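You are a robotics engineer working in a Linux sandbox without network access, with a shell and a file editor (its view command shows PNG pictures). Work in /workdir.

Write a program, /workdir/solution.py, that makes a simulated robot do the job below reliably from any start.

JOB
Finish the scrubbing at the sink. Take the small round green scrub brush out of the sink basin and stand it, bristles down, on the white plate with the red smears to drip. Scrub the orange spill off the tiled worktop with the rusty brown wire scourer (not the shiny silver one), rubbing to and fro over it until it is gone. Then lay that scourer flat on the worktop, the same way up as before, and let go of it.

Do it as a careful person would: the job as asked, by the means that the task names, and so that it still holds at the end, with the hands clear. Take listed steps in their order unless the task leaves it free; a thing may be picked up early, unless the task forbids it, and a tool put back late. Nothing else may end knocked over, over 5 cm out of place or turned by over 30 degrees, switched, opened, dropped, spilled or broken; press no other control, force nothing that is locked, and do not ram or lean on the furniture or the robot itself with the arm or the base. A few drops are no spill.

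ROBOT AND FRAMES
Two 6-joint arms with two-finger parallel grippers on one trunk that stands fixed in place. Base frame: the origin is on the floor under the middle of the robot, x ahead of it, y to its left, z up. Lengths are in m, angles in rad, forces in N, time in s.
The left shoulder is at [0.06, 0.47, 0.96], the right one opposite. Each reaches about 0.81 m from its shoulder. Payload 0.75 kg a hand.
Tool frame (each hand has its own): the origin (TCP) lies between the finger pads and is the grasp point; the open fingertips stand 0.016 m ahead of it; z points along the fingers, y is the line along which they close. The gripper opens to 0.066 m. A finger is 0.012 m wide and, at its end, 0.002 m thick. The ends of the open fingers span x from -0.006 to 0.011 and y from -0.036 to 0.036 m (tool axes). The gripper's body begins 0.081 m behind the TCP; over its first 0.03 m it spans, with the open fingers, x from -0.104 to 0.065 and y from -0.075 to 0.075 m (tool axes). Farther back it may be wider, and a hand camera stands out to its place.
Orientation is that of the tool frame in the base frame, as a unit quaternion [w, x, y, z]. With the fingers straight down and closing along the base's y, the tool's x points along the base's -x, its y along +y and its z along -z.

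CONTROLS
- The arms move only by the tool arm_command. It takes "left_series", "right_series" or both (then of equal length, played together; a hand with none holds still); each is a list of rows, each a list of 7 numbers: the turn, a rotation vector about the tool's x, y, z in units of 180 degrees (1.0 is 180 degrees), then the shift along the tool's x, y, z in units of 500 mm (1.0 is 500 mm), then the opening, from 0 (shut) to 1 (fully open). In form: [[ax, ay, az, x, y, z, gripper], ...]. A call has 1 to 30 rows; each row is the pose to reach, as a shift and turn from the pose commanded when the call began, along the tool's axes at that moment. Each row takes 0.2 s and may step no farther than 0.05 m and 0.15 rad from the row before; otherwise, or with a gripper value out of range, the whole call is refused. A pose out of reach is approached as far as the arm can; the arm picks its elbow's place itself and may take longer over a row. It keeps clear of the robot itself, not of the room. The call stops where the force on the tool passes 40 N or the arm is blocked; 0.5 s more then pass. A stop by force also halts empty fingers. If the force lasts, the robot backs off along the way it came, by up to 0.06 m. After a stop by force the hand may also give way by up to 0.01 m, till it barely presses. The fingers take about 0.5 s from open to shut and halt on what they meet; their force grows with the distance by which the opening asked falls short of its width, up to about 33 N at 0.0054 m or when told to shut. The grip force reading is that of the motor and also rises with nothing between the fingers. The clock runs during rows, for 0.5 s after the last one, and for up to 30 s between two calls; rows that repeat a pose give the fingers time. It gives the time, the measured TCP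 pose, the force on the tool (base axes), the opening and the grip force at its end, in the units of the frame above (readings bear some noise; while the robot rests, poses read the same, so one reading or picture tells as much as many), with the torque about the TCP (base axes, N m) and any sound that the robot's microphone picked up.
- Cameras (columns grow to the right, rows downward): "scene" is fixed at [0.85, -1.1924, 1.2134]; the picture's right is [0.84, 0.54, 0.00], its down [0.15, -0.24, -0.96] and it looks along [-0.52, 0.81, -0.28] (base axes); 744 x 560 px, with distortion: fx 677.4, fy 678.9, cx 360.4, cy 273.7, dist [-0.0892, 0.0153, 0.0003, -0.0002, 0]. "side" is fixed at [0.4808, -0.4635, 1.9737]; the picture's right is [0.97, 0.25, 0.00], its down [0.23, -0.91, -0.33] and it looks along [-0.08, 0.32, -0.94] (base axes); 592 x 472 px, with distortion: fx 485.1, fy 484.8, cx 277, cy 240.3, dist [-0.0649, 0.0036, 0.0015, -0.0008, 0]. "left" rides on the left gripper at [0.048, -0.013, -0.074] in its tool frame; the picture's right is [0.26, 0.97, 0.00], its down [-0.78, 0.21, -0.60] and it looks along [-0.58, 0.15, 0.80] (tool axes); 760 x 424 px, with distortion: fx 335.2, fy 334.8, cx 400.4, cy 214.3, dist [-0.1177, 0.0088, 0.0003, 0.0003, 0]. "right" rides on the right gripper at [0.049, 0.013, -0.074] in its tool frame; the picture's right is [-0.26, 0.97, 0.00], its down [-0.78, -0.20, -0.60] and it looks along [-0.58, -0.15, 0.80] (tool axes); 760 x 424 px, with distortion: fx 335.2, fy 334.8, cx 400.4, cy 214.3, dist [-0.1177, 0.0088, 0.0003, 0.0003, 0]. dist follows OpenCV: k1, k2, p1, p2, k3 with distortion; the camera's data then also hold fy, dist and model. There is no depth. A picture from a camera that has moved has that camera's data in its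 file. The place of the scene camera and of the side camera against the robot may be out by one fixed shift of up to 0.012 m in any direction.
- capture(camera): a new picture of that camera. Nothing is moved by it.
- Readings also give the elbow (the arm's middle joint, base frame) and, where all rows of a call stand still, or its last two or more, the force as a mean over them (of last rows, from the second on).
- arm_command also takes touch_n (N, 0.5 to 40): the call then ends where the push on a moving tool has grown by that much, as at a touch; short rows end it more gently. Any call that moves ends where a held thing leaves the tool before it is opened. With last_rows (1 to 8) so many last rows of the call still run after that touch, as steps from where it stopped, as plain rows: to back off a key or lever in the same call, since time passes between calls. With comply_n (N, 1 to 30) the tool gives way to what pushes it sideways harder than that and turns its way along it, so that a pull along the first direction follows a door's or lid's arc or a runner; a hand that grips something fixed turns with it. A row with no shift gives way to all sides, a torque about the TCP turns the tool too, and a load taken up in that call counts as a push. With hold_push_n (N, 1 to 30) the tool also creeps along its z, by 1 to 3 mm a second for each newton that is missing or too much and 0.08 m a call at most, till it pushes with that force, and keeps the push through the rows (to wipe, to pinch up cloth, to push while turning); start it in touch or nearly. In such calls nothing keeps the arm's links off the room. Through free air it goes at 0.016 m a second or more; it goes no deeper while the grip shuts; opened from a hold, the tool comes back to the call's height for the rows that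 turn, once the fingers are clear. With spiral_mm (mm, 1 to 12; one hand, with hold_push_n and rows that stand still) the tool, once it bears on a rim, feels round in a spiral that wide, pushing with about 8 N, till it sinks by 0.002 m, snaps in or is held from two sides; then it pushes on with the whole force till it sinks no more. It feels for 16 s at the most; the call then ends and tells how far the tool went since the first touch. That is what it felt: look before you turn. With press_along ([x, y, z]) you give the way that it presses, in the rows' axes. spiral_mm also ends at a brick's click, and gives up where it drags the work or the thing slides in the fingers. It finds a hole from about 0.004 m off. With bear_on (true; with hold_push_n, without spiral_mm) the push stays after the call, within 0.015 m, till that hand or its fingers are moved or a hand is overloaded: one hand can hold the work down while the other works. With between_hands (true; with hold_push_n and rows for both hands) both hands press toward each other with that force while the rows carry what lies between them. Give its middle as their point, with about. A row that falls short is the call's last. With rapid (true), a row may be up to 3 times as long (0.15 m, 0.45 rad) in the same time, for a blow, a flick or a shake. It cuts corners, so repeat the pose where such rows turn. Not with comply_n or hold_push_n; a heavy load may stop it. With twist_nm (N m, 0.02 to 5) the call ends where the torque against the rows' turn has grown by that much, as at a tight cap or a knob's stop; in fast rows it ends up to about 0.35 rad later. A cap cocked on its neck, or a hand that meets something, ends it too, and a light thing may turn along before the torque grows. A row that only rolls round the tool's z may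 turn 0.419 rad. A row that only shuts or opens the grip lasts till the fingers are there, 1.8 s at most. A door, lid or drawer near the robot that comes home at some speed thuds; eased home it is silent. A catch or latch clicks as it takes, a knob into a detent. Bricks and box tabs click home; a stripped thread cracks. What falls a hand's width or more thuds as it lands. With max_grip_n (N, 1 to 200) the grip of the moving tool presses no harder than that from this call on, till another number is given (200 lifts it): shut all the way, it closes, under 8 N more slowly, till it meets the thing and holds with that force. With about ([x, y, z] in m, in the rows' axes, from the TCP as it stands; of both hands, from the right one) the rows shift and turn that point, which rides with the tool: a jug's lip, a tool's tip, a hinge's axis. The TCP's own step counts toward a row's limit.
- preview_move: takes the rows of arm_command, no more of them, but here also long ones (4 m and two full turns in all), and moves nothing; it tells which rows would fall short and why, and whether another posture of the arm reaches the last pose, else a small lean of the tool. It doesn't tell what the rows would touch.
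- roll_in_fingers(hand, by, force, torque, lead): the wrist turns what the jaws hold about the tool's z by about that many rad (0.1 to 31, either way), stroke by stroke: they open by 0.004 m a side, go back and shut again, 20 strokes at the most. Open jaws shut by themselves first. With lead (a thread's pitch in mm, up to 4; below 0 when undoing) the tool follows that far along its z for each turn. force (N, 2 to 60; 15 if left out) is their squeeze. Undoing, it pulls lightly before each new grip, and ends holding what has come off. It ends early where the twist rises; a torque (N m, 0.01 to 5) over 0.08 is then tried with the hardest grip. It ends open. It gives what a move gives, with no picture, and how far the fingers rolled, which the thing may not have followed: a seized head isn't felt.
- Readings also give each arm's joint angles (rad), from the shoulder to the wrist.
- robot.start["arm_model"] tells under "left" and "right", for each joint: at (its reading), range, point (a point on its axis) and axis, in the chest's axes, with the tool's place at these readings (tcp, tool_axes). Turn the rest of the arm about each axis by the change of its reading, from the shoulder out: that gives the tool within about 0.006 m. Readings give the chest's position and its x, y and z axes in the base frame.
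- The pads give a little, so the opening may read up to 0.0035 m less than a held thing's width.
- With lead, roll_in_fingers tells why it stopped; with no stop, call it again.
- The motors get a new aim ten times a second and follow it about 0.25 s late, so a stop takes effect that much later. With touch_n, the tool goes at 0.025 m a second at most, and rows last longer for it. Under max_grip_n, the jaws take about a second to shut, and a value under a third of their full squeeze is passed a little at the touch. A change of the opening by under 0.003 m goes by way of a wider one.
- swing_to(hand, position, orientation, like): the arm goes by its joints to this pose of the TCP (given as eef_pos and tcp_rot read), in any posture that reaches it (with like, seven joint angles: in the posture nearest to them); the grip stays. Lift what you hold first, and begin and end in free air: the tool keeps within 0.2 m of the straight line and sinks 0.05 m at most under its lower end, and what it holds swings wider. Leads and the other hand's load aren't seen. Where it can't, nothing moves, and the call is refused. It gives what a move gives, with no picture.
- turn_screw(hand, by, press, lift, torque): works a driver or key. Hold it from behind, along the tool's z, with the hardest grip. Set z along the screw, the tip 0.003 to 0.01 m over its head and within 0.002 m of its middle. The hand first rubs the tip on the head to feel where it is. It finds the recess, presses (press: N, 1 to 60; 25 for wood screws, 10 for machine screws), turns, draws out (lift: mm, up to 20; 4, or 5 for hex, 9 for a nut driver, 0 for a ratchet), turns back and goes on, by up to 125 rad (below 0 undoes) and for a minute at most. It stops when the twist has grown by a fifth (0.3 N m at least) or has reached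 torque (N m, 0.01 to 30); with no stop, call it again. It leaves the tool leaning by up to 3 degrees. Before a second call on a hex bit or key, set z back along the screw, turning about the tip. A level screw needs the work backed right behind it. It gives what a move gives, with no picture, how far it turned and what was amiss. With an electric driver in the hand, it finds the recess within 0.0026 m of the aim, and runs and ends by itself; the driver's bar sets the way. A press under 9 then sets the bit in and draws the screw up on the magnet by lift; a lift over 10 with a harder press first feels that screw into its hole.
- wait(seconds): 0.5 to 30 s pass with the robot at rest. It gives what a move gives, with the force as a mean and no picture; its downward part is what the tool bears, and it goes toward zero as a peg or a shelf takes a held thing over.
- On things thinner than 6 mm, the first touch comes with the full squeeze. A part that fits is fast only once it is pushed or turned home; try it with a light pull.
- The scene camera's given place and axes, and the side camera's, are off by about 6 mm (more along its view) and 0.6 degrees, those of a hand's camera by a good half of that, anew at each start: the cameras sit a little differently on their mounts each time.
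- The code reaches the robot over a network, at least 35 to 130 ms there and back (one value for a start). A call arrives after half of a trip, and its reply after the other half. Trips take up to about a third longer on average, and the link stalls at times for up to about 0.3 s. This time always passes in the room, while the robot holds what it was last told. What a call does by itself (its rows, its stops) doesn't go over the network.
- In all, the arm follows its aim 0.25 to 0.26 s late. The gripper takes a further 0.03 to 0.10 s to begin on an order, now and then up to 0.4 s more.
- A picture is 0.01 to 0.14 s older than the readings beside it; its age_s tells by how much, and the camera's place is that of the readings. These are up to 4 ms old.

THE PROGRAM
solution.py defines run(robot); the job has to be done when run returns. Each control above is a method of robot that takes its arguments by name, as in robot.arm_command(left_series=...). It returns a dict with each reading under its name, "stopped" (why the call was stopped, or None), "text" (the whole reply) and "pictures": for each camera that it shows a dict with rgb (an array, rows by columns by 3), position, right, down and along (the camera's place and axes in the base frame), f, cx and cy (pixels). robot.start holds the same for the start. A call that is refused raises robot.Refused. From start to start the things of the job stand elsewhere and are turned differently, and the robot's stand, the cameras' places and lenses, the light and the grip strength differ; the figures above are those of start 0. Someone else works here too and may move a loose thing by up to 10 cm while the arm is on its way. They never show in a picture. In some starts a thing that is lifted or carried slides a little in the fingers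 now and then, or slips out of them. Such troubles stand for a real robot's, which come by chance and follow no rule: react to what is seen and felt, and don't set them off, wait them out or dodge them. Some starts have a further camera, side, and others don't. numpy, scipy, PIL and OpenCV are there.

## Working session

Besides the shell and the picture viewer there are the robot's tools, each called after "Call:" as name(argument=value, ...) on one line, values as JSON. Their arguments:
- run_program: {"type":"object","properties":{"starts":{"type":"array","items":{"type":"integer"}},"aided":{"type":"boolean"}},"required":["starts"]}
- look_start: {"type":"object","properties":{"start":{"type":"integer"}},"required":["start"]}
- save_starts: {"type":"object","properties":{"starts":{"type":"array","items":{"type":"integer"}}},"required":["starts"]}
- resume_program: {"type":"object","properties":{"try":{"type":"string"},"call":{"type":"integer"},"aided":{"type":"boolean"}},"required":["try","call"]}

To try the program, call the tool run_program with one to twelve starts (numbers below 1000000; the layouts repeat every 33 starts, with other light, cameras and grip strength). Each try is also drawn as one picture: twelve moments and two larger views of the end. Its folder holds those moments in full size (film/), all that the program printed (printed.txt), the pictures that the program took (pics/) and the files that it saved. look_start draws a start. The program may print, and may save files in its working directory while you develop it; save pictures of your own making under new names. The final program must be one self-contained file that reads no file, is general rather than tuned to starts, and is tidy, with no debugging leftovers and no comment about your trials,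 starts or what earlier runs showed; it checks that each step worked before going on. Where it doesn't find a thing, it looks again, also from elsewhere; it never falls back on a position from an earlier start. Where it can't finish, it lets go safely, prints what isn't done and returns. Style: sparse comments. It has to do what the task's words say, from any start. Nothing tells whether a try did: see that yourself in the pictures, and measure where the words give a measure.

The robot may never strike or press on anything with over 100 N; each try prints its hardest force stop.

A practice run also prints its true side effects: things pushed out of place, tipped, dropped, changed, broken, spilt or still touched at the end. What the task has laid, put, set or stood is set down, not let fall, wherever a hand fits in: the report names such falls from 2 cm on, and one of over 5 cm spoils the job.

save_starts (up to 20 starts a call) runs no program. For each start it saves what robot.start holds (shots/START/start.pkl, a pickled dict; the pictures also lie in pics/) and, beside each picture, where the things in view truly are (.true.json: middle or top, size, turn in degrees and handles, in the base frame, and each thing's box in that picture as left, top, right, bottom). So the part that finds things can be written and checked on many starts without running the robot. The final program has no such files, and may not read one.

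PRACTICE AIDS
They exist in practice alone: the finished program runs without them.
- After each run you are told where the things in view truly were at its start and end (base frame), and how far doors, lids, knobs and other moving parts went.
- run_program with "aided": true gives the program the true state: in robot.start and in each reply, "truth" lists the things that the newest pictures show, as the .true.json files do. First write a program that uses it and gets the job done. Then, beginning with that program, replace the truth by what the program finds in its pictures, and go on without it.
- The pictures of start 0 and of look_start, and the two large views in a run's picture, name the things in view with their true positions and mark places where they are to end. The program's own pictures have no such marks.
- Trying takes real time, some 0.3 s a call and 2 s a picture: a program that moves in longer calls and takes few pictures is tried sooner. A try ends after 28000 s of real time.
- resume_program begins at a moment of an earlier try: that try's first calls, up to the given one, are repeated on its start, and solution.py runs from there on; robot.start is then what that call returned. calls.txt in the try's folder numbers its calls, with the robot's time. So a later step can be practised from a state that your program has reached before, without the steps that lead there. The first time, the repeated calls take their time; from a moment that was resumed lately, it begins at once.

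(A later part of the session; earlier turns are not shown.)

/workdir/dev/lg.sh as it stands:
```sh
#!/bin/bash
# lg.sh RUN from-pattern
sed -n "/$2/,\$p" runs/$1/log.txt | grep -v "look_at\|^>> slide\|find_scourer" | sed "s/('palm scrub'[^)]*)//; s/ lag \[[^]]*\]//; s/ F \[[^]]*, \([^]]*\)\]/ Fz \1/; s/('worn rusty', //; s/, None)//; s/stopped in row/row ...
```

```bash
cd /workdir && cat src/00_head.py src/10_view.py src/15_blobs.py src/20_arm.py
```

```text
"""Stand the scrub brush on the plate, scrub the spill away and lay the scourer down."""
import itertools

import cv2
import numpy as np
from scipy.optimize import least_squares
from scipy.spatial.transform import Rotation

UP = np.array([0.0, 0.0, 1.0])
FINGERS_DOWN = np.diag([-1.0, 1.0, -1.0])

# The robot.
UPPER_ARM, FOREARM, HAND = 0.306, 0.3, 0.2
WRIST_REACH = 0.59
FULL_OPENING = 0.066
OPEN, SHUT = 1.0, 0.0
FINGERTIP = 0.016
PAD = np.array([0.003, 0.0, 0.0])
TIP = np.array([0.004, 0.0, FINGERTIP])
EYE = np.array([0.0485, -0.013, -0.074])
TIP_CORNERS = np.array([[0.009, -0.0338, FINGERTIP], [0.009, 0.0338, FINGERTIP]])
HAND_SPHERES = np.array(
    [[x, y, -0.096, 0.016] for x in (-0.02, 0.02) for y in (-0.06, 0.0, 0.06)]
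    + [[0.0, -0.045, -0.06, 0.022], [0.0, 0.045, -0.06, 0.022], [0.05, 0.0, -0.08, 0.018],
       [-0.082, 0.0, -0.112, 0.03], [0.0, 0.0, -0.14, 0.03], [0.0, 0.0, -0.2, 0.028]])

CARRY_Z = 0.985
ROAM_Z = 1.02

# The furniture's sizes; those of the sink count from its near left corner.
WORKTOP_Z = 0.903
RIM_Z = 0.915
BASIN_Z = 0.696
BASIN_MIDDLE = np.array([0.24, -0.33])
BASIN_HALF = np.array([0.193, 0.28])
SPOUT = np.array([0.268, -0.335, 1.155])
LEDGE = np.array([0.034, -0.038])

# The things' sizes; outlines are (height, radius).
BRUSH_HALF = np.array([0.0325, 0.029])
BRUSH_GRIP_HEIGHT = 0.028
BRUSH_CAP = [(0.031, 0.985), (0.034, 0.98), (0.038, 0.95), (0.042, 0.895), (0.049, 0.765), (0.0525, 0.62), (0.054, 0.2)]
PLATE_RADIUS = 0.0993
PLATE_HEIGHT = 0.02
WELL_Z = WORKTOP_Z + 0.005
SCOURER_RADIUS = 0.037
SCOURER_Z = WORKTOP_Z + 0.0175


class Failed(Exception):
    """A step could not be done."""


def turn(vector):
    return Rotation.from_rotvec(vector).as_matrix()


def turn_of(matrix):
    return Rotation.from_matrix(matrix).as_rotvec()


def attitude(yaw, tilt=0.0, lean=0.0):
    """Tool axes: fingers down, tilted forward about the closing line, which itself slopes by lean."""
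    angles = np.stack(np.broadcast_arrays(yaw, lean, np.negative(tilt)), -1)
    return Rotation.from_euler('ZXY', angles).as_matrix() @ FINGERS_DOWN


def at_height(point, z):
    return np.array([point[0], point[1], z])


def unit(vector):
    return vector / np.maximum(np.linalg.norm(vector, axis=-1, keepdims=True), 1e-9)


def heading(angle):
    return np.stack([np.cos(angle), np.sin(angle)], -1)


def apart(a, b):
    return np.linalg.norm(np.asarray(a)[..., :2] - np.asarray(b)[..., :2], axis=-1)


def box_distance(points, middle, half, radius):
    """Signed distance from a rounded rectangle, negative inside."""
    beyond = np.abs(points[..., :2] - middle) - half + radius
    return np.linalg.norm(np.maximum(beyond, 0), axis=-1) + np.minimum(beyond.max(-1), 0) - radius


def lathe(outline, count=48):
    ring = heading(np.linspace(0, 2 * np.pi, count, endpoint=False))
    return np.concatenate([np.c_[ring * radius, np.full(count, z)] for z, radius in outline])
class View:
    """A picture with its camera."""

    def __init__(self, picture):
        self.rgb = np.ascontiguousarray(picture['rgb'])
        self.position = np.array(picture['position'], float)
        self.axes = np.array([picture['right'], picture['down'], picture['along']], float)
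        self.focal = np.array([picture['f'], picture.get('fy', picture['f'])], float)
        self.centre = np.array([picture['cx'], picture['cy']], float)
        self.dist = np.array(picture.get('dist', np.zeros(5)), float)
        self.hidden = np.ones(self.rgb.shape[:2], bool)
        self.hidden[1:-1, 1:-1] = False
        # The camera may truly be turned about the pivot by some slack (rad).
        self.pivot, self.slack = self.position, 0.015

    def local(self, points):
        return (np.asarray(points, float) - self.position) @ self.axes.T

    def project(self, points):
        local = self.local(points)
        x, y = np.moveaxis(local[..., :2] / np.maximum(local[..., 2:], 1e-6), -1, 0)
        k1, k2, p1, p2, k3 = self.dist
        r2 = x * x + y * y
        gain = 1 + r2 * (k1 + r2 * (k2 + r2 * k3))
        bent = np.stack([x * gain + 2 * p1 * x * y + p2 * (r2 + 2 * x * x),
                         y * gain + 2 * p2 * x * y + p1 * (r2 + 2 * y * y)], -1)
        return np.where(r2[..., None] < 3.6, bent * self.focal + self.centre, -1e4)

    def straighten(self, pixels):
        matrix = np.array([[self.focal[0], 0, self.centre[0]], [0, self.focal[1], self.centre[1]], [0, 0, 1]])
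        pixels = np.asarray(pixels, float).reshape(-1, 1, 2)
        return cv2.undistortPointsIter(pixels, matrix, self.dist, None, None, (3, 30, 1e-6))[:, 0]

    def rays(self, pixels):
        flat = self.straighten(pixels)
        return unit(np.c_[flat, np.ones(len(flat))] @ self.axes)

    def on_plane(self, pixels, z):
        rays = self.rays(pixels)
        return self.position + rays * ((z - self.position[2]) / np.minimum(rays[:, 2:], -1e-3))

    def sample(self, image, points):
        """The image's values at a grid of points."""
        pixels = self.project(points).astype(np.float32)
        return cv2.remap(image.astype(np.float32), pixels[..., 0], pixels[..., 1], cv2.INTER_LINEAR)

    def sees(self, points):
        return self.sample(~self.hidden, np.reshape(points, (1, -1, 3)))[0] > 0.99

    def align(self, apparent, true):
        """Turn the camera so that what it shows at one place comes to lie at the other."""
        self.axes = self.axes @ turn(np.cross(unit(apparent - self.position), unit(true - self.position))).T
def disc(radius):
    size = 2 * max(int(round(radius)), 1) + 1
    return cv2.getStructuringElement(cv2.MORPH_ELLIPSE, (size, size))


def morph(mask, operation, radius):
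    return cv2.morphologyEx(mask.astype(np.uint8), operation, disc(radius)) > 0


def blur(image, sigma):
    return cv2.GaussianBlur(image.astype(np.float32), (0, 0), sigma)


def blobs(mask, least_area, most=12):
    """The mask's connected parts, largest first."""
    _, labels, stats, _ = cv2.connectedComponentsWithStats(mask.astype(np.uint8))
    order = 1 + np.argsort(-stats[1:, cv2.CC_STAT_AREA])[:most]
    return [labels == label for label in order if stats[label, cv2.CC_STAT_AREA] >= least_area]


def outline_of(blob):
    return max(cv2.findContours(blob.astype(np.uint8), cv2.RETR_EXTERNAL, cv2.CHAIN_APPROX_NONE)[0], key=len)[:, 0]


class Silhouette:
    """A convex blob, as its extent in each direction in which its edge is in plain sight."""

    def __init__(self, view, blob, margin=5):
        self.view = view
        pixels = cv2.convexHull(outline_of(blob))[:, 0]
        free = ~morph(view.hidden, cv2.MORPH_DILATE, margin)[pixels[:, 1], pixels[:, 0]]
        normals = heading(np.linspace(0, 2 * np.pi, 48, endpoint=False))
        extents = view.straighten(pixels) @ normals.T
        seen = free[extents.argmax(0)]
        self.share = seen.mean()
        self.normals, self.extents = normals[seen], extents.max(0)[seen] + 0.5 / view.focal[0]
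        self.ray = unit(np.r_[2 * (extents.max(0)[:, None] * normals).mean(0), 1] @ view.axes)
        self.half_angle = np.arccos(np.clip(view.rays(pixels) @ view.rays(pixels).T, -1, 1)).max() / 2
        self.noise = 0.8 + 0.015 * self.half_angle * view.focal[0]

    def guess(self, radius):
        return self.view.position + self.ray * radius / np.sin(self.half_angle)

    def misfit(self, points):
        """In pixels, against the hull of a model's points."""
        local = self.view.local(points)
        flat = local[:, :2] / np.maximum(local[:, 2:], 1e-3)
        return ((flat @ self.normals.T).max(0) - self.extents) * self.view.focal[0]
def find_tip_corners(view, position, axes):
    """Pixels of the open fingertips' corners, or None where they don't stand out."""
    bright = cv2.GaussianBlur(view.rgb.max(-1).astype(np.float32), (0, 0), 0.7)
    corners, half, zoom = [], 36, 3
    for corner in TIP_CORNERS:
        u, v = view.project(position + axes @ (corner - [0.005, 0, 0])).astype(int) - half
        patch = cv2.resize(bright[v:v + 2 * half, u:u + 2 * half], None, fx=zoom, fy=zoom,
                           interpolation=cv2.INTER_CUBIC)
        dark, light = np.percentile(patch, [3, 70])
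        fingers = blobs(patch < dark + 0.4 * (light - dark), 100)
        if light < 1.6 * dark + 15 or not fingers:
            return None
        pixels = (cv2.convexHull(outline_of(fingers[0]))[:, 0] + 0.5) / zoom - 0.5 + [u, v]
        rays = view.rays(pixels) @ axes
        eye = (view.position - position) @ axes
        points = eye + rays * (FINGERTIP - eye[2]) / rays[:, 2:]
        pixel = pixels[np.argmax(points[:, 0] - 0.6 * np.sign(corner[1]) * points[:, 1])]
        if np.abs(pixel - [u + half, v + half]).max() > half - 2:
            return None
        corners.append(pixel)
    return np.array(corners)


def camera_shift(view, position, axes):
    """How far a hand's camera sits from its given place (tool axes), told by the fingertips."""
    corners = find_tip_corners(view, position, axes)
    if corners is None:
        return None
    fit = least_squares(lambda shift: np.r_[
        (view.project(position + (TIP_CORNERS - shift) @ axes.T) - corners).ravel(), shift / 0.004],
        np.zeros(3), x_scale=0.001)
    return fit.x if fit.cost < 12 else None


def finger_mask(view, position, axes, width):
    """The part of a hand camera's picture that the fingers cover."""
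    mask = np.zeros(view.hidden.shape, np.uint8)
    tip = np.array([[0.009, 0.0008, 0.016], [0.009, 0.003, 0.016], [-0.001, 0.003, 0.016], [-0.001, 0.0008, 0.016]])
    root = np.array([[0.019, 0.003, -0.05], [0.027, 0.036, -0.05], [-0.02, 0.036, -0.05], [-0.02, 0.003, -0.05]])
    finger = np.concatenate([tip + (root - tip) * along for along in np.linspace(0, 1.4, 29)])
    for sign in (-1, 1):
        points = (finger + [0, width / 2, 0]) * [1, sign, 1]
        pixels = view.project(position + points @ axes.T)
        cv2.fillConvexPoly(mask, cv2.convexHull(pixels[pixels[:, 0] > -1e3].astype(np.int32)), 1)
    return mask > 0


class Arm:
    """One arm, moved by poses in the base frame."""

    def __init__(self, robot, side):
        self.robot, self.side = robot, side
        self.reading = robot.start
        self.outward = 1 if side == 'left' else -1
        self.shoulder = np.array(robot.start['arm_model'][side]['point'][1]) + robot.start['chest position']
        self.aim, self.aim_axes = self.position, self.axes
        self.opening = 1.0
        self.camera_shifts = []

    @property
    def position(self):
        return np.array(self.reading[self.side + '_eef_pos'])

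    @property
    def axes(self):
        return Rotation.from_quat(np.roll(self.reading[self.side + '_tcp_rot'], -1)).as_matrix()

    @property
    def width(self):
        return self.reading[self.side + '_grip_width']

    def bearing(self, point):
        return np.arctan2(point[1] - self.shoulder[1], point[0] - self.shoulder[0])

    def posture(self, position, axes):
        """Elbow, wrist and whether the pose is well within reach; also for arrays of poses."""
        fingers = axes[..., 2]
        wrist = position - HAND * fingers
        span = wrist - self.shoulder
        length = np.linalg.norm(span, axis=-1, keepdims=True)
        across = unit(np.cross(UP, span))
        along = (length ** 2 + UPPER_ARM ** 2 - FOREARM ** 2) / (2 * length)
        rise = np.sqrt(np.maximum(UPPER_ARM ** 2 - along ** 2, 0))
        elbow = self.shoulder + (along * span + rise * np.cross(span, across)) / length
        forearm = unit(wrist - elbow)
        bend = np.arccos(np.clip((forearm * fingers).sum(-1), -1, 1))
        hinge = unit(np.cross(forearm, fingers))
        reached = ((length[..., 0] < WRIST_REACH) & (apart(wrist, self.shoulder) > 0.14)
                   & (bend > 0.2) & (bend < 2.1)
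                   & ((hinge * across).sum(-1) > -0.1) & ((hinge * axes[..., 1]).sum(-1) > -0.8))
        return elbow, wrist, reached

    def reaches(self, position, axes):
        return self.posture(position, axes)[2]

    def upright(self, position, yaw):
        """Tool axes with the fingers as nearly straight down as the reach allows."""
        hinge = np.cross(np.r_[heading(self.bearing(position)), 0], UP)
        axes = turn(hinge * np.arange(0, 0.6, 0.015)[:, None]) @ attitude(yaw)
        reached = self.reaches(position, axes)
        return axes[np.argmax(reached) if reached.any() else -1]

    def clearance(self, position, axes, distance):
        """Least gap between the hand or forearm and the room, whose distance function is given."""
        elbow, wrist, _ = self.posture(position, axes)
        hand = position[..., None, :] + np.einsum('...ij,kj->...ki', axes, HAND_SPHERES[:, :3])
        along = np.linspace(0.05, 1, 14)
        forearm = wrist[..., None, :] + (elbow - wrist)[..., None, :] * along[:, None]
        return np.minimum((distance(hand) - HAND_SPHERES[:, 3]).min(-1),
                          (distance(forearm) - np.where(along < 0.4, 0.025, 0.017)).min(-1))

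    def look(self):
        view = View(self.robot.capture(camera=self.side)['pictures'][self.side])
        position, axes = self.position, self.axes
        if self.width > FULL_OPENING - 0.0008 and len(self.camera_shifts) < 7:
            shift = camera_shift(view, position, axes)
            if shift is not None:
                self.camera_shifts.append(shift)
        if self.camera_shifts:
            view.position += axes @ np.median(self.camera_shifts, axis=0)
        view.hidden |= finger_mask(view, position, axes, self.width)
        view.pivot, view.slack = position, 0.035
        return view

    def play(self, poses, then=None, **options):
        """One row for each pose, then maybe a new opening. Returns why it ended early, or None."""
        for first in range(0, len(poses), 30):
            part = poses[first:first + 30]
            rows = [np.r_[turn_of(self.aim_axes.T @ axes) / np.pi, (position - self.aim) @ self.aim_axes / 0.5,
                          self.opening].tolist() for position, axes in part]
            if then is not None and first + 30 >= len(poses):
                self.opening = then
                rows[-1][-1] = then
            self.reading = self.robot.arm_command(**{self.side + '_series': rows}, **options)
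            why = self.reading['stopped'] or ('out of reach' if 'out of reach' in self.reading['text'] else None)
            if why is None:
                self.aim, self.aim_axes = part[-1]
                continue
            if "row's line" in why:
                way = unit(part[-1][0] - self.aim)
                self.aim = self.aim + way * (way @ (self.position - self.aim))
            else:
                self.aim, self.aim_axes = self.position, self.axes
            return why
        return None

    def poses(self, waypoints, step):
        """Straight lines from the aim through (position, axes) waypoints, kept within the arm's length."""
        poses, start, start_axes = [], self.aim, self.aim_axes
        for position, axes in waypoints:
            rotation = turn_of(axes @ start_axes.T)
            count = int(np.ceil(max(np.linalg.norm(position - start) / step, np.linalg.norm(rotation) / 0.11) - 1e-6))
            for share in np.linspace(0, 1, count + 1)[1:]:
                between, between_axes = start + (position - start) * share, turn(rotation * share) @ start_axes
                span = between - HAND * between_axes[:, 2] - self.shoulder
                poses.append((between - unit(span) * max(np.linalg.norm(span) - 0.6, 0), between_axes))
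            start, start_axes = position, axes
        return poses or [(start, start_axes)]

    def through(self, waypoints, step=0.03, rest=0, **options):
        poses = self.poses(waypoints, step)
        return self.play(poses + poses[-1:] * rest, **options)

    def move(self, position, axes=None, **options):
        return self.through([(position, self.aim_axes if axes is None else axes)], **options)

    def shift(self, offset, **options):
        return self.move(self.aim + offset, **options)

    def jaws(self, opening):
        return self.move(self.aim, then=opening)

    def settle(self, position, axes, tolerance=0.0015, **options):
        """Bring the measured pose, which the soft joints leave off the aim, to the one asked."""
        for _ in range(3):
            error = position - self.position
            if np.linalg.norm(error) < tolerance:
                break
            why = self.move(self.aim + error, axes @ self.axes.T @ self.aim_axes, step=0.015, **options)
            if why:
                return why
        return None

    def travel(self, position, axes, room, height):
        """Up to the height, across and down; drawn toward the shoulder where the room is in the way."""
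        def raised(point, drawn):
            return at_height(point[:2] - drawn * heading(self.bearing(point)), max(point[2], height))

        def cost(route):
            places, attitudes = map(np.array, zip(*self.poses(route, 0.02)))
            gap = np.minimum(self.clearance(places, attitudes, room), room(places) - 0.02)
            return (0.2 + (np.maximum(0.035 - gap, 0) / 0.01) ** 2 + 0.5 * ~self.reaches(places, attitudes)).sum()

        for step in (0.03, 0.012):
            why = self.through(min(([(raised(self.aim, first), self.aim_axes), (raised(position, last), axes), (position, axes)]
                                    for first, last in itertools.product((0, 0.04, 0.08, 0.12), repeat=2)), key=cost), step)
            if why is None or np.linalg.norm(self.position - position) < 0.02:
                return
            if 'left the tool' in why:
                break
        raise Failed(f'the {self.side} arm stopped on its way: {why}')

    def viewpoint(self, point, distance, room, lowest, slant):
        """A pose from which the camera sees the point between the fingers, slant off their line."""
        swivel, tilt, scale = (values.ravel() for values in np.meshgrid(
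            np.arange(-1.5, 1.51, 0.15), np.arange(-0.6, 0.81, 0.1), np.arange(0.7, 2.01, 0.1)))
        axes = attitude(self.bearing(point) + swivel, tilt)
        eye = EYE * [1, self.outward, 1]
        sight = axes @ np.r_[-np.sin(slant) * unit(eye[:2]), np.cos(slant)]
        position = point - sight * distance * scale[:, None] - axes @ eye
        gap = self.clearance(position, axes, room)
        over_rim = point - sight * max(RIM_Z - point[2], 0) / -np.minimum(sight[:, 2:], -0.1)
        if point[2] < WORKTOP_Z - 0.05:
            gap = np.minimum(gap, room(over_rim) + 0.01)
        cost = (swivel ** 2 + ((tilt + 0.1) / 0.6) ** 2 + (np.log(scale) / 0.3) ** 2
                + (np.maximum(0.05 - gap, 0) / 0.01) ** 2)
        cost[~self.reaches(position, axes) | (position[:, 2] < lowest)] = np.inf
        best = np.argmin(cost)
        if cost[best] > 20:
            raise Failed(f'the {self.side} hand has no view of the place')
        return position[best], axes[best]

    def touch_down(self, expected):
        """Lower the hand till it bears on something near the expected height of the TCP."""
        last = np.inf
        for _ in range(5):
            if self.move(at_height(self.aim, expected - 0.03), step=0.003, touch_n=5) is None:
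                return False
            if self.position[2] > last - 0.001:
                return True
            last = self.position[2]
        return False
```

```bash
cd /workdir && cat src/30_brush.py src/31_white.py src/32_scourer.py src/33_spill.py
```

```text
def green_blobs(view):
    red, green, blue = np.moveaxis(blur(view.rgb, 0.8), -1, 0)
    excess = green - np.maximum(red, blue)
    found = []
    for core in blobs(morph((excess > 0.17 * green + 4) & (green > 1.5 * blue), cv2.MORPH_OPEN, 1), 40):
        level = 0.4 * np.median(excess[core])
        found += blobs(morph(core, cv2.MORPH_DILATE, 3) & (excess > level), 30, most=1)
    return found


class Brush:
    """The brush's pose, fitted to the outline of its green cap."""

    CAP = lathe(BRUSH_CAP) * [*BRUSH_HALF, 1] - UP * BRUSH_GRIP_HEIGHT

    def __init__(self, silhouette, floor=None):
        view = silhouette.view
        guess = silhouette.guess(BRUSH_HALF.mean()) - 0.012 * UP
        height = guess[2] if floor is None else floor + BRUSH_GRIP_HEIGHT
        doubt = 1.0 if floor is None else 0.008 + view.slack * apart(guess, view.pivot)

        def axes(state):
            return turn([state[4], state[5], 0]) @ turn(UP * state[3])

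        def misfit(state):
            return np.r_[silhouette.misfit(self.CAP @ axes(state).T + state[:3]) / silhouette.noise,
                         (state[2] - height) / doubt, state[4:] / view.slack]

        fit = min((least_squares(misfit, np.r_[guess, yaw, 0, 0], x_scale=[0.01, 0.01, 0.01, 1, 0.1, 0.1],
                                 loss='soft_l1', max_nfev=25) for yaw in (0.0, 1.05, 2.1)), key=lambda f: f.cost)
        self.middle, self.yaw, self.axis = fit.x[:3], fit.x[3], axes(fit.x)[:, 2]
        self.foot = self.middle - self.axis * BRUSH_GRIP_HEIGHT
        self.misfit = np.sqrt(np.mean(fit.fun ** 2))
        self.share = silhouette.share


def find_brush(view, floor=None):
    silhouettes = [Silhouette(view, blob) for blob in green_blobs(view)]
    fits = [Brush(silhouette, floor) for silhouette in silhouettes if silhouette.share > 0.35]
    return min((fit for fit in fits if fit.misfit < 0.9), key=lambda fit: fit.misfit / fit.share, default=None)
def grid(middle, half, cell, z):
    """Points of a level square."""
    steps = np.arange(-half, half + cell / 2, cell)
    x, y = np.meshgrid(middle[0] + steps, middle[1] + steps, indexing='ij')
    return np.stack([x, y, np.full_like(x, z)], -1)


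def logs(view):
    return np.log(blur(view.rgb, 0.8) + 8)


class WhiteEdge:
    """The level outline of a white thing, as points with outward normals."""

    def __init__(self, points, normals, z, inner):
        self.points, self.normals = np.c_[points, np.full(len(points), z)], np.c_[normals, np.zeros(len(points))]
        self.inner = np.c_[inner, np.full(len(inner), z)]

    def search(self, view, guess, reach):
        """The place near the guess where the outline best parts white from darker."""
        band = 0.013
        places = grid(guess, reach, 0.008, 0).reshape(-1, 1, 3)
        whiteness = logs(view).min(-1)
        top = np.percentile(whiteness[~view.hidden], 98)
        whiteness[view.hidden] = np.nan
        within = view.sample(whiteness, places + self.points - band * self.normals)
        without = view.sample(whiteness, places + self.points + band * self.normals)
        inner = view.sample(whiteness, places + self.inner)
        steps = np.where((within > 0) & (without > 0), np.clip((within - without) / 0.12 - 0.3, -1, 1), 0)
        dark = np.where(inner > 0, np.clip((top - inner - 0.15) / 0.3, 0, 1), 0)
        return places[np.argmax(steps.mean(1) - dark.mean(1)), 0]

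    def locate(self, view, guess, reach):
        """Its place (x, y) and the share of its outline that was seen there."""
        offsets = np.linspace(-0.024, 0.024, 49)
        whiteness = logs(view).min(-1)
        whiteness[morph(view.hidden, cv2.MORPH_DILATE, 4)] = np.nan
        state, share = np.r_[self.search(view, guess, reach)[:2], np.zeros(4)], 0.0

        def apparent(state):
            true = self.points + [state[0], state[1], state[2]]
            return view.pivot + (true - view.pivot) @ turn(state[3:]).T

        for spread in (0.02, 0.01, 0.005):
            points = apparent(state)
            profile = view.sample(whiteness, points[:, None] + self.normals[:, None] * offsets[:, None])
            profile[profile < 2] = np.nan
            drop = np.nan_to_num(profile[:, :-4] - profile[:, 4:])
            pick = np.argmax(np.sqrt(np.maximum(drop, 0)) * np.exp(-0.5 * (offsets[2:-2] / spread) ** 2), axis=1)
            seen = drop[np.arange(len(pick)), pick] > 0.06
            if seen.sum() < 8:
                return state[:2], 0.0
            edge = points + self.normals * offsets[2:-2][pick, None]
            fit = least_squares(lambda s: np.r_[((apparent(s) - edge) * self.normals).sum(1)[seen] / 0.002,
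                                                s[2] / 0.003, s[3:] / view.slack * 1.5],
                                state, loss='cauchy', f_scale=1.5, x_scale=0.01)
            state, share = fit.x, (np.abs(fit.fun[:-4]) < 1.5).sum() / len(points)
        return state[:2], share


def plate_edge():
    ring = heading(np.linspace(0, 2 * np.pi, 60, endpoint=False))
    return WhiteEdge(ring * PLATE_RADIUS, ring, WORKTOP_Z + PLATE_HEIGHT, np.r_[ring[::4] * 0.075, ring[::8] * 0.04])


def sink_edge():
    radius = 0.03
    run, arc = np.arange(radius, 0.3, 0.01)[:, None], heading(np.linspace(np.pi / 2, np.pi, 8))
    points = np.r_[run * [1, 0], arc * radius + [radius, -radius], run * [0, -1]]
    normals = np.r_[np.tile([0, 1], (len(run), 1)), arc, np.tile([-1, 0], (len(run), 1))]
    return WhiteEdge(points, normals, RIM_Z - 0.004, (points - 0.025 * normals)[::3])
def ring_mean(values, weights, inner, outer):
    """Weighted mean over a ring round each cell, and the share of the ring that has weight."""
    steps = np.arange(-int(outer), int(outer) + 1)
    radius = np.hypot(*np.meshgrid(steps, steps))
    kernel = ((radius >= inner) & (radius <= outer)).astype(np.float32)
    total, share = (cv2.filter2D(np.float32(image), -1, kernel / kernel.sum(), borderType=cv2.BORDER_CONSTANT)
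                    for image in (values * weights, weights))
    return total / np.maximum(share, 0.05), share


def find_scourer(view, guess, reach):
    """The middle of the dark, wiry, rust-coloured disc near the guess, or None."""
    cell = 0.003
    points = grid(guess, reach + 0.05, cell, SCOURER_Z)
    colour, shade = logs(view), np.log(view.rgb.mean(-1) + 25)
    grain = np.clip(blur(np.abs(blur(shade, 0.7) - blur(shade, 2.2)), 2) / 0.025 - 0.5, 0, 1)
    clear = ~morph(view.hidden, cv2.MORPH_DILATE, 4)
    seen = view.sample(clear, points) > 0.99
    layers = [view.sample(image, points) for image in (shade, grain, colour[..., 0] - colour[..., 2])]
    (dark, share), (wiry, _), (rust, _) = (ring_mean(layer, seen, 0.012 / cell, 0.033 / cell) for layer in layers)
    (light, around), (rough, _) = (ring_mean(layer, seen, 0.046 / cell, 0.06 / cell) for layer in layers[:2])
    score = (np.clip((light - dark) / 0.45, 0, 1.3) * (wiry - 0.7 * rough) * np.clip((rust - 0.08) / 0.14, 0, 1)
             * (share > 0.6) * (around > 0.3))
    best = np.unravel_index(np.argmax(score), score.shape)
    if score[best] < 0.45:
        return None
    wire = np.minimum(grain, np.clip((light[best] - blur(shade, 1.5)) / 0.3, 0, 1))
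    return centre_scourer(view, np.where(clear, wire, np.nan), points[best])


def centre_scourer(view, wire, middle):
    """Refine its middle from where the wire ends along each spoke."""
    spokes, radii = heading(np.linspace(0, 2 * np.pi, 60, endpoint=False)), np.arange(0.026, 0.056, 0.0005)
    for _ in range(2):
        profile = view.sample(wire + 1, middle + np.c_[spokes, np.zeros(60)][:, None] * radii[:, None]) - 1
        blind = ~(profile >= 0)
        ends = np.cumsum(np.where(blind, 0, profile - 0.5), axis=1).argmax(1)
        usable = ~(blind & (radii < radii[ends, None] + 0.003)).any(1)
        if usable.sum() < 25:
            break
        slant = (middle - view.position)[:2] / (view.position - middle)[2]
        expected = np.hypot(SCOURER_RADIUS, 0.02 * (spokes @ slant))
        fit = least_squares(lambda s: np.r_[(expected + s[2] + spokes @ s[:2] - radii[ends])[usable], s[2]],
                            np.zeros(3), loss='cauchy', f_scale=0.0015)
        middle = middle + [fit.x[0], fit.x[1], 0]
    return middle
def yellow_map(view, points):
    """How yellow the worktop is at a grid of points, and where that was seen."""
    colour = logs(view)
    yellow = view.sample(colour[..., 1] - colour[..., 2], points)
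    red = view.sample(colour[..., 0] - colour[..., 1], points)
    seen = view.sample(~morph(view.hidden, cv2.MORPH_DILATE, 4), points) > 0.99
    return np.where(seen, np.minimum(blur(yellow, 0.7), 3 * red), 0), seen


class Spill:
    """The broadest patch of orange on the worktop round a guess."""

    CELL = 0.002

    def __init__(self, view, guess, reach):
        self.points = grid(guess, reach, self.CELL, WORKTOP_Z)
        yellow, seen = yellow_map(view, self.points)
        body = cv2.erode(cv2.medianBlur(yellow, 5), disc(0.018 / self.CELL), borderValue=0)
        peak = np.unravel_index(np.argmax(body), body.shape)
        distance = apart(self.points, self.points[peak])
        self.tiles = np.median(np.r_[0, yellow[seen & (distance > 0.09) & (distance < 0.16)]])
        self.contrast = np.median(yellow[distance < 0.018]) - self.tiles
        wet = morph(yellow > self.tiles + 0.5 * self.contrast, cv2.MORPH_OPEN, 1)
        self.wet = next((blob for blob in blobs(wet, 1) if blob[peak]), distance < 0.018)
        self.cells = self.points[self.wet][:, :2]
        self.middle = self.cells.mean(0)
        self.whole = seen[morph(self.wet, cv2.MORPH_DILATE, 4)].all()
```

```bash
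cd /workdir && cat src/40_plan.py src/50_job.py src/90_run.py
```

```text
class Sink:
    """The sink with its tap and the worktop round it."""

    def __init__(self, corner):
        self.corner = np.array(corner[:2])
        self.spout = SPOUT + at_height(corner, 0)
        self.ledge = at_height(self.corner + LEDGE, RIM_Z)

    def inside(self, points):
        """How far inside the basin's walls."""
        taper = 0.015 * np.clip((RIM_Z - points[..., 2]) / (RIM_Z - BASIN_Z), 0, 1)
        return -box_distance(points, self.corner + BASIN_MIDDLE, BASIN_HALF, 0.06) - taper

    def distance(self, points):
        inside, above = self.inside(points), points[..., 2] - RIM_Z
        walls = np.hypot(np.maximum(inside, 0), np.maximum(above, 0)) + np.minimum(np.maximum(inside, above), 0)
        arch = np.clip(points, self.spout, self.spout + [0.22, 0, 0.2])
        stem = np.clip(points, self.spout + [0.21, -0.12, -0.25], self.spout + [0.22, 0, 0])
        tap = np.minimum(np.linalg.norm(points - arch, axis=-1), np.linalg.norm(points - stem, axis=-1)) - 0.03
        return np.minimum(np.minimum(walls, tap), points[..., 2] - BASIN_Z)


def brush_width(angle):
    """Across a line turned by angle from the brush's short axis."""
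    return 2 * np.hypot(BRUSH_HALF[0] * np.sin(angle), BRUSH_HALF[1] * np.cos(angle))


def plan_brush_grip(arm, sink, foot, brush_yaw, goal):
    """The best (cost, tool axes, turn about the vertical) to take a standing brush to the goal."""
    grip, goal_grip = foot + UP * BRUSH_GRIP_HEIGHT, goal + UP * BRUSH_GRIP_HEIGHT
    swivels = np.radians(np.arange(-120, 121, 5))
    yaws, goal_yaws = arm.bearing(foot) + swivels, arm.bearing(goal) + swivels
    best = (np.inf, None, None)
    for tilt, lean in itertools.product(np.radians(np.arange(-30, 51, 5)), np.radians(np.arange(-15, 16, 5))):
        axes = attitude(goal_yaws, tilt, lean)
        usable = arm.reaches(goal_grip, axes) & arm.reaches(goal_grip + 0.03 * UP, axes)
        if not usable.any():
            continue
        goal_yaw = goal_yaws[usable][np.argmin(np.abs(swivels[usable]))]
        axes = attitude(yaws, tilt, lean)
        stations = [grip - back * axes[..., 2] for back in (0.0, 0.06)]
        gap = np.min([arm.clearance(station, axes, sink.distance) for station in stations], axis=0)
        reached = np.all([arm.reaches(station, axes) for station in stations], axis=0)
        cost = ((brush_width(yaws - brush_yaw) - 2 * BRUSH_HALF[1]) / 0.001 + (lean / 0.13) ** 2
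                + (np.maximum(0.035 - gap, 0) / 0.011) ** 2 + ((tilt - 0.3) / 0.55) ** 2 + (swivels / 1.6) ** 2)
        cost[~reached | (gap < 0.002)] = np.inf
        pick = np.argmin(cost)
        if cost[pick] < best[0]:
            best = (cost[pick], axes[pick], goal_yaw - yaws[pick])
    return best
class Job:
    def __init__(self, robot):
        self.robot = robot
        self.left, self.right = Arm(robot, 'left'), Arm(robot, 'right')
        self.sink = self.plate = None

    def room(self, points):
        if self.sink is None:
            return np.minimum(points[..., 2] - RIM_Z, np.maximum(0.58 - points[..., 0], 1.12 - points[..., 2]))
        return self.sink.distance(points)

    def fixed_views(self):
        for camera in ('side', 'scene'):
            if camera in self.robot.start['pictures']:
                yield View(self.robot.capture(camera=camera)['pictures'][camera])

    def other(self, arm):
        return self.right if arm is self.left else self.left

    def park(self, arm):
        place = at_height(arm.shoulder + [0.25, 0, 0], 1.08)
        if apart(arm.position, place) > 0.03:
            arm.travel(place, attitude(0), self.room, ROAM_Z)

    def look_at(self, arm, point, distance, lowest=ROAM_Z):
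        arm.travel(*arm.viewpoint(point, distance, self.room, lowest, 0.47), self.room, lowest)
        return arm.look()

    def seek_white(self, arm, edge, guesses, distance, name):
        for guess in guesses:
            for _ in range(3):
                view = self.look_at(arm, at_height(guess, RIM_Z), distance)
                place, share = edge.locate(view, guess, 0.3)
                if share > 0.45 and apart(place, guess) < 0.05:
                    return place
                if share < 0.2:
                    break
                guess = place
        raise Failed(f'the {name} was not found')

    def survey(self):
        self.park(self.left)
        guesses = [sink_edge().locate(view, (0.45, -0.1), 0.35)[0] for view in self.fixed_views()]
        self.sink = Sink(self.seek_white(self.right, sink_edge(), guesses[::-1], 0.3, 'sink'))
        self.plate, _ = plate_edge().locate(self.right.look(), self.sink.corner + [0.15, 0.2], 0.3)

    def brush_in_basin(self):
        for view in list(self.fixed_views())[::-1]:
            brush = find_brush(view, BASIN_Z)
            if brush is not None:
                return find_brush(self.look_at(self.right, brush.middle, 0.36, lowest=CARRY_Z), BASIN_Z)

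    def pick_brush(self, arm, brush, floor, goal):
        for _ in range(3):
            _, axes, swivel = plan_brush_grip(arm, self.sink, brush.foot, brush.yaw, goal)
            if axes is None:
                raise Failed('the brush is out of reach')
            arm.travel(brush.middle - axes @ (PAD + [-0.015, 0, 0.085]), axes, self.room, CARRY_Z)
            for back in (0.055, 0.036, 0.0):
                seen = find_brush(arm.look(), floor)
                if seen is None:
                    raise Failed('the brush is no longer where it was')
                moved, brush = apart(seen.foot, brush.foot) > 0.03, seen
                if moved:
                    break
                arm.settle(brush.middle - axes @ (PAD + [0, 0, back]), axes)
            else:
                arm.look()
                arm.jaws(SHUT)
                arm.look()
                if arm.width < 0.05:
                    raise Failed('the fingers missed the brush')
                return turn(UP * swivel) @ axes
        raise Failed('the brush keeps moving')

    def put_brush(self, arm, goal, axes):
        grip = goal + UP * BRUSH_GRIP_HEIGHT - axes @ PAD
        arm.travel(at_height(grip, CARRY_Z), axes, self.room, CARRY_Z)
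        arm.look()
        arm.settle(grip + 0.025 * UP, axes, 0.003)
        arm.look()
        arm.touch_down(grip[2])
        arm.look()
        arm.jaws(OPEN)
        arm.shift(-axes[:, 2] * 0.07, step=0.012)
        arm.look()

    def stand_brush(self):
        brush = self.brush_in_basin()
        well = at_height(self.plate, WELL_Z)
        direct = plan_brush_grip(self.right, self.sink, brush.foot, brush.yaw, well)[0]
        if direct < plan_brush_grip(self.right, self.sink, brush.foot, brush.yaw, self.sink.ledge)[0] + 3:
            self.plate = self.seek_white(self.right, plate_edge(), [self.plate], 0.22, 'plate')
            well = at_height(self.plate, WELL_Z)
            self.put_brush(self.right, well, self.pick_brush(self.right, brush, BASIN_Z, well))
            self.look_at(self.right, well, 0.25)
            return
        self.put_brush(self.right, self.sink.ledge, self.pick_brush(self.right, brush, BASIN_Z, self.sink.ledge))
        self.park(self.right)
        self.plate = self.seek_white(self.left, plate_edge(), [self.plate], 0.22, 'plate')
        well = at_height(self.plate, WELL_Z)
        brush = find_brush(self.look_at(self.left, self.sink.ledge + 0.03 * UP, 0.25), RIM_Z)
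        self.put_brush(self.left, well, self.pick_brush(self.left, brush, RIM_Z, well))
        self.look_at(self.left, well, 0.25)

    def watch(self, arm, place):
        """Take up a view of the place that leaves room for the other hand."""
        def room(points):
            return np.minimum(self.room(points), apart(points, place) - 0.11)

        arm.travel(*arm.viewpoint(at_height(place, WORKTOP_Z), 0.36, room, 1.08, 0.65), self.room, ROAM_Z)

    def feel_worktop(self, arm, scourer, toward):
        """How much higher than given the worktop is by this arm's readings, beside the scourer."""
        spots = scourer[:2] + 0.09 * heading(np.linspace(0, 2 * np.pi, 24, endpoint=False))
        spot = min(spots[apart(spots, self.plate) > PLATE_RADIUS + 0.06], key=lambda spot: apart(spot, toward))
        above = at_height(spot, WORKTOP_Z + 0.04)
        arm.travel(above, arm.upright(above, arm.bearing(spot)), self.room, ROAM_Z)
        if not arm.touch_down(WORKTOP_Z + FINGERTIP):
            raise Failed('the worktop was not felt')
        return (arm.position + arm.axes @ TIP)[2] - WORKTOP_Z

    def grip_scourer(self, arm, scourer, toward):
        self.rise = rise = self.feel_worktop(arm, scourer, toward)
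        axes = arm.upright(scourer + 0.05 * UP, -arm.outward * np.pi / 2)

        def over(height):
            return at_height(scourer, WORKTOP_Z + rise + height) - axes @ TIP

        arm.travel(over(0.065), axes, self.room, CARRY_Z)
        for _ in range(5):
            view = arm.look()
            view.position -= UP * rise
            scourer = find_scourer(view, scourer, 0.12)
            if scourer is None:
                raise Failed('the scourer is no longer where it was')
            if apart(arm.position, over(0)) < 0.0025 and arm.position[2] < over(0.055)[2]:
                break
            arm.settle(over(0.045), axes, 0.002)
            arm.through([(arm.aim + 0.02 * UP, arm.aim_axes), (arm.aim - 0.005 * UP, arm.aim_axes)])
        arm.shift(over(0.005) - arm.position, step=0.022, rest=2, then=SHUT)
        arm.jaws(SHUT)
        arm.look()
        self.press = WORKTOP_Z + rise + 0.006 + FINGERTIP - 0.002

    def slide(self, arm, path, step=0.025):
        """Take the held scourer along (place, yaw) pairs, the fingertips just above the worktop."""
        for first in range(0, len(path), 8):
            places = [(at_height(place, self.press), yaw) for place, yaw in path[first:first + 8]]
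            arm.through([(place, arm.upright(place, yaw)) for place, yaw in places], step)
            self.press += 0.6 * (WORKTOP_Z + self.rise + 0.006 - (arm.position + arm.axes @ TIP)[2])
            if arm.width < 0.01:
                raise Failed('the scourer slipped')

    def rub(self, arm, cells):
        offsets = cells - self.plate
        middle = np.arctan2(*offsets.mean(0)[::-1])
        radii = np.linalg.norm(offsets, axis=1)
        angles = (np.arctan2(offsets[:, 1], offsets[:, 0]) - middle + np.pi) % (2 * np.pi) - np.pi
        inner = max(radii.min() + 0.02, PLATE_RADIUS + 0.04)
        outer = max(radii.max() - 0.02, inner)
        for radius in np.linspace(outer, inner, int(np.ceil((outer - inner) / 0.035)) + 1):
            lane = angles[np.abs(radii - radius) < 0.045]
            low, high = lane.min(), lane.max()
            path = []
            for start, end in itertools.pairwise((0.5, 0.8, 0.2, 1, 0, 1, 0)):
                for angle in middle + low + (high - low) * np.linspace(start, end, 4)[1:]:
                    place = self.plate + radius * heading(angle)
                    place[1] = max(place[1], self.sink.corner[1] + 0.045)
                    path.append((place, angle + np.pi))
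            self.slide(arm, path)
            self.other(arm).look()

    def release_scourer(self, arm):
        height = WORKTOP_Z + self.rise + FINGERTIP
        for lift in (0.024, 0.026, 0.026, 0.028):
            arm.shift(UP * (height + lift - arm.position[2]), step=0.008)
            if arm.width < 0.011:
                break
        self.other(arm).look()
        arm.shift(UP * (height + 0.031 - arm.position[2]), step=0.015, rest=1, then=OPEN)
        arm.jaws(OPEN)
        self.other(arm).look()
        arm.shift(0.015 * UP)
        arm.look()
def run(robot):
    job = Job(robot)
    job.survey()
    job.stand_brush()
```

```bash
cd /workdir && dev/lg.sh 016_start22 grip_scourer; echo; dev/lg.sh 016_start9 grip_scourer | tail -22; echo; cat dev/e4.py; ls runs/015_start9 runs/015_start9/pics | head -40
```

```text
>> grip_scourer left [0.4416, 0.3233, 0.9205] [0.385, 0.235]
>> feel_worktop left [0.4416, 0.3233, 0.9205] [0.385, 0.235]
#7 l n7 t9.9 [0.3976, 0.2448, 0.9504] <y-33 t1 l-0> Fz 5.6 w 0.066 0.0  
#8 l n18 t12.9 [0.3979, 0.2443, 0.9204] <y-33 t1 l-1> Fz -3.3 w 0.066 0.1 {'touch_n': 5} row 12: the force on the t
#9 l n11 t14.5 [0.3967, 0.2453, 0.9203] <y-34 t0 l-0> Fz -1.0 w 0.066 0.0 {'touch_n': 5} row 4: the force on the to
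   == feel_worktop 0.00129
#10 l n12 t17.7 [0.4388, 0.3183, 0.9798] <y-90 t-0 l-1> Fz -8.3 w 0.066 0.0  
#11 pic left  [0.449, 0.326, 0.92], 167.0)
#12 l n2 t18.9 [0.448, 0.3192, 0.9777] <y-90 t1 l1> Fz 7.8 w 0.066 0.0  
#13 l n1 t19.9 [0.447, 0.3207, 0.9646] <y-90 t0 l0> Fz 5.1 w 0.066 0.1  
#14 l n2 t21.0 [0.4466, 0.3217, 0.9602] <y-90 t0 l0> Fz 6.6 w 0.066 0.0  
#15 pic left  [0.449, 0.326, 0.92], 167.0)
#16 l n4 t23.9 [0.4494, 0.3213, 0.9278] <y-90 t0 l1> Fz 12.7 w 0.0173 29.3 {'then': 0.0} 
#17 l n1 t25.2 [0.4496, 0.322, 0.9305] <y-90 t0 l1> Fz 11.5 w 0.0144 29.6 {'then': 0.0} 
#18 pic left  [0.453, 0.326, 0.918]
>> rub left arr(2660, 2)
#19 l n30 t27.4 [0.4151, 0.2429, 0.92] <y-56 t-1 l-0> Fz 1.0 w 0.0 25.9  row 8: the held thing left the tool; the c
!! slide the scourer slipped
!! rub the scourer slipped
Traceback (most recent call last):
  File "solution.py", line 922, in run
    try: _run(_Proxy(robot))
         ~~~~^^^^^^^^^^^^^^^
  File "solution.py", line 938, in _run
    job.rub(arm,spill.cells)
    ~~~~~~~^^^^^^^^^^^^^^^^^
  File "solution.py", line 890, in g
    try: r = f(*a, **k)
             ~^^^^^^^^^
  File "solution.py", line 847, in rub
    self.slide(arm, path)
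    ~~~~~~~~~~^^^^^^^^^^^
  File "solution.py", line 890, in g
    try: r = f(*a, **k)
             ~^^^^^^^^^
  File "solution.py", line 829, in slide
    raise Failed('the scourer slipped')
<run_path>.Failed: the scourer slipped


!! slide the scourer slipped
!! rub the scourer slipped
Traceback (most recent call last):
  File "solution.py", line 922, in run
    try: _run(_Proxy(robot))
         ~~~~^^^^^^^^^^^^^^^
  File "solution.py", line 938, in _run
    job.rub(arm,spill.cells)
    ~~~~~~~^^^^^^^^^^^^^^^^^
  File "solution.py", line 890, in g
    try: r = f(*a, **k)
             ~^^^^^^^^^
  File "solution.py", line 847, in rub
    self.slide(arm, path)
    ~~~~~~~~~~^^^^^^^^^^^
  File "solution.py", line 890, in g
    try: r = f(*a, **k)
             ~^^^^^^^^^
  File "solution.py", line 829, in slide
    raise Failed('the scourer slipped')
<run_path>.Failed: the scourer slipped


import re
def _run(robot):
    T={t['name']:np.array(t['centre']) for t in robot.start['truth'] if 'centre' in t}
    job=Job(robot); P=T['side plate'][:2]; job.plate=P; job.sink=Sink(P+[-0.16,-0.145]); S=P+[-0.165,-0.005]
    arm,w=job.left,job.right
    sc=at_height(T['worn rusty scourer'],SCOURER_Z); b=w.bearing(sc)
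    first=abs(sc[0]-0.382)<0.002
    axes=attitude(0,0); tip=axes@[TIPX,0,0.016]
    rise=job.feel_worktop(arm,sc,axes,P+[-0.2,0.3]); _log('@ rise',rise)
    arm.travel(sc-tip+UP*0.04,axes,job.room,0.99)
    w.travel(at_height(sc[:2]+[-0.15,-0.2],0.985),attitude(0.95,0.8),job.room,1.02)
    def note(tag,pic=False):
        r=arm.reading; tr=''
        if pic: w.look(); tr=((np.array(eval(_LOG[-1].split("'worn rusty',")[-1].split(']')[0]+']'))-arm.position-tip)@axes*1000).round()
        _log('@',tag,r['time'],r['left_eef_pos'],'Fz',r['left_force'][2],'w',r['left_grip_width'],r['left_finger_force'],tr)
        return tr
    def go(way,step):
        poses=arm.poses(way,step)
        while poses:
            why=arm.play(poses)
            if not why: break
            _log('@   ',why[:60]); poses=poses[int(re.search(r'row (\d+)',why).group(1)):]
    for land,wd,z in CONFIGS[0 if first else 1]:
        _log('@-----',land,wd,z)
        for back in (0.035,0.025):
            v=arm.look(); v.position-=UP*rise; sc=find_scourer(v,sc,0.15); arm.settle(sc-tip+UP*(back+rise),axes)
        if land<0.066: arm.jaws(land)
        arm.settle(at_height(sc-tip,z+rise),axes,0.002)
        arm.jaws(wd); note('shut',True); c=at_height(arm.position,z+rise-0.003)
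        for u in (1,1,1,0,0,1):
            go([(c+axes[:,u]*k,arm.aim_axes) for k in (0.035,-0.035,0.035,-0.035,0)],0.025); o=note('rubbed '+'xy'[u],True)
            c[2]+=0.7*(z+rise-arm.position[2])
            if np.abs(o[:2]).max()>20: break
        arm.look()
        if wd<0.03: arm.jaws(min(land,0.036))
        go([(at_height(arm.position,0.959+rise),arm.aim_axes)],0.003); note('raised',True)
        arm.jaws(0.066); arm.shift(UP*0.04); note('off',True); sc=at_height(arm.position,SCOURER_Z)
TIPX=0.005
CONFIGS=[[(0.066,0,0.925),(0.045,0.03,0.936)],[(0.066,0.035,0.930),(0.03,0,0.936)]]
runs/015_start9:
calls.txt
film
film.png
log.txt
pics
printed.txt
solution.py

runs/015_start9/pics:
000_left.json
000_left.png
000_right.json
000_right.png
000_scene.json
000_scene.png
000_side.json
000_side.png
008_left.json
008_left.png
012_left.json
012_left.png
020_right.json
020_right.png
023_right.json
023_right.png
025_right.json
025_right.png
028_right.json
028_right.png
030_right.json
030_right.png
033_right.json
033_right.png
035_right.json
035_right.png
036_left.json
036_left.png
040_right.json
040_right.png
```

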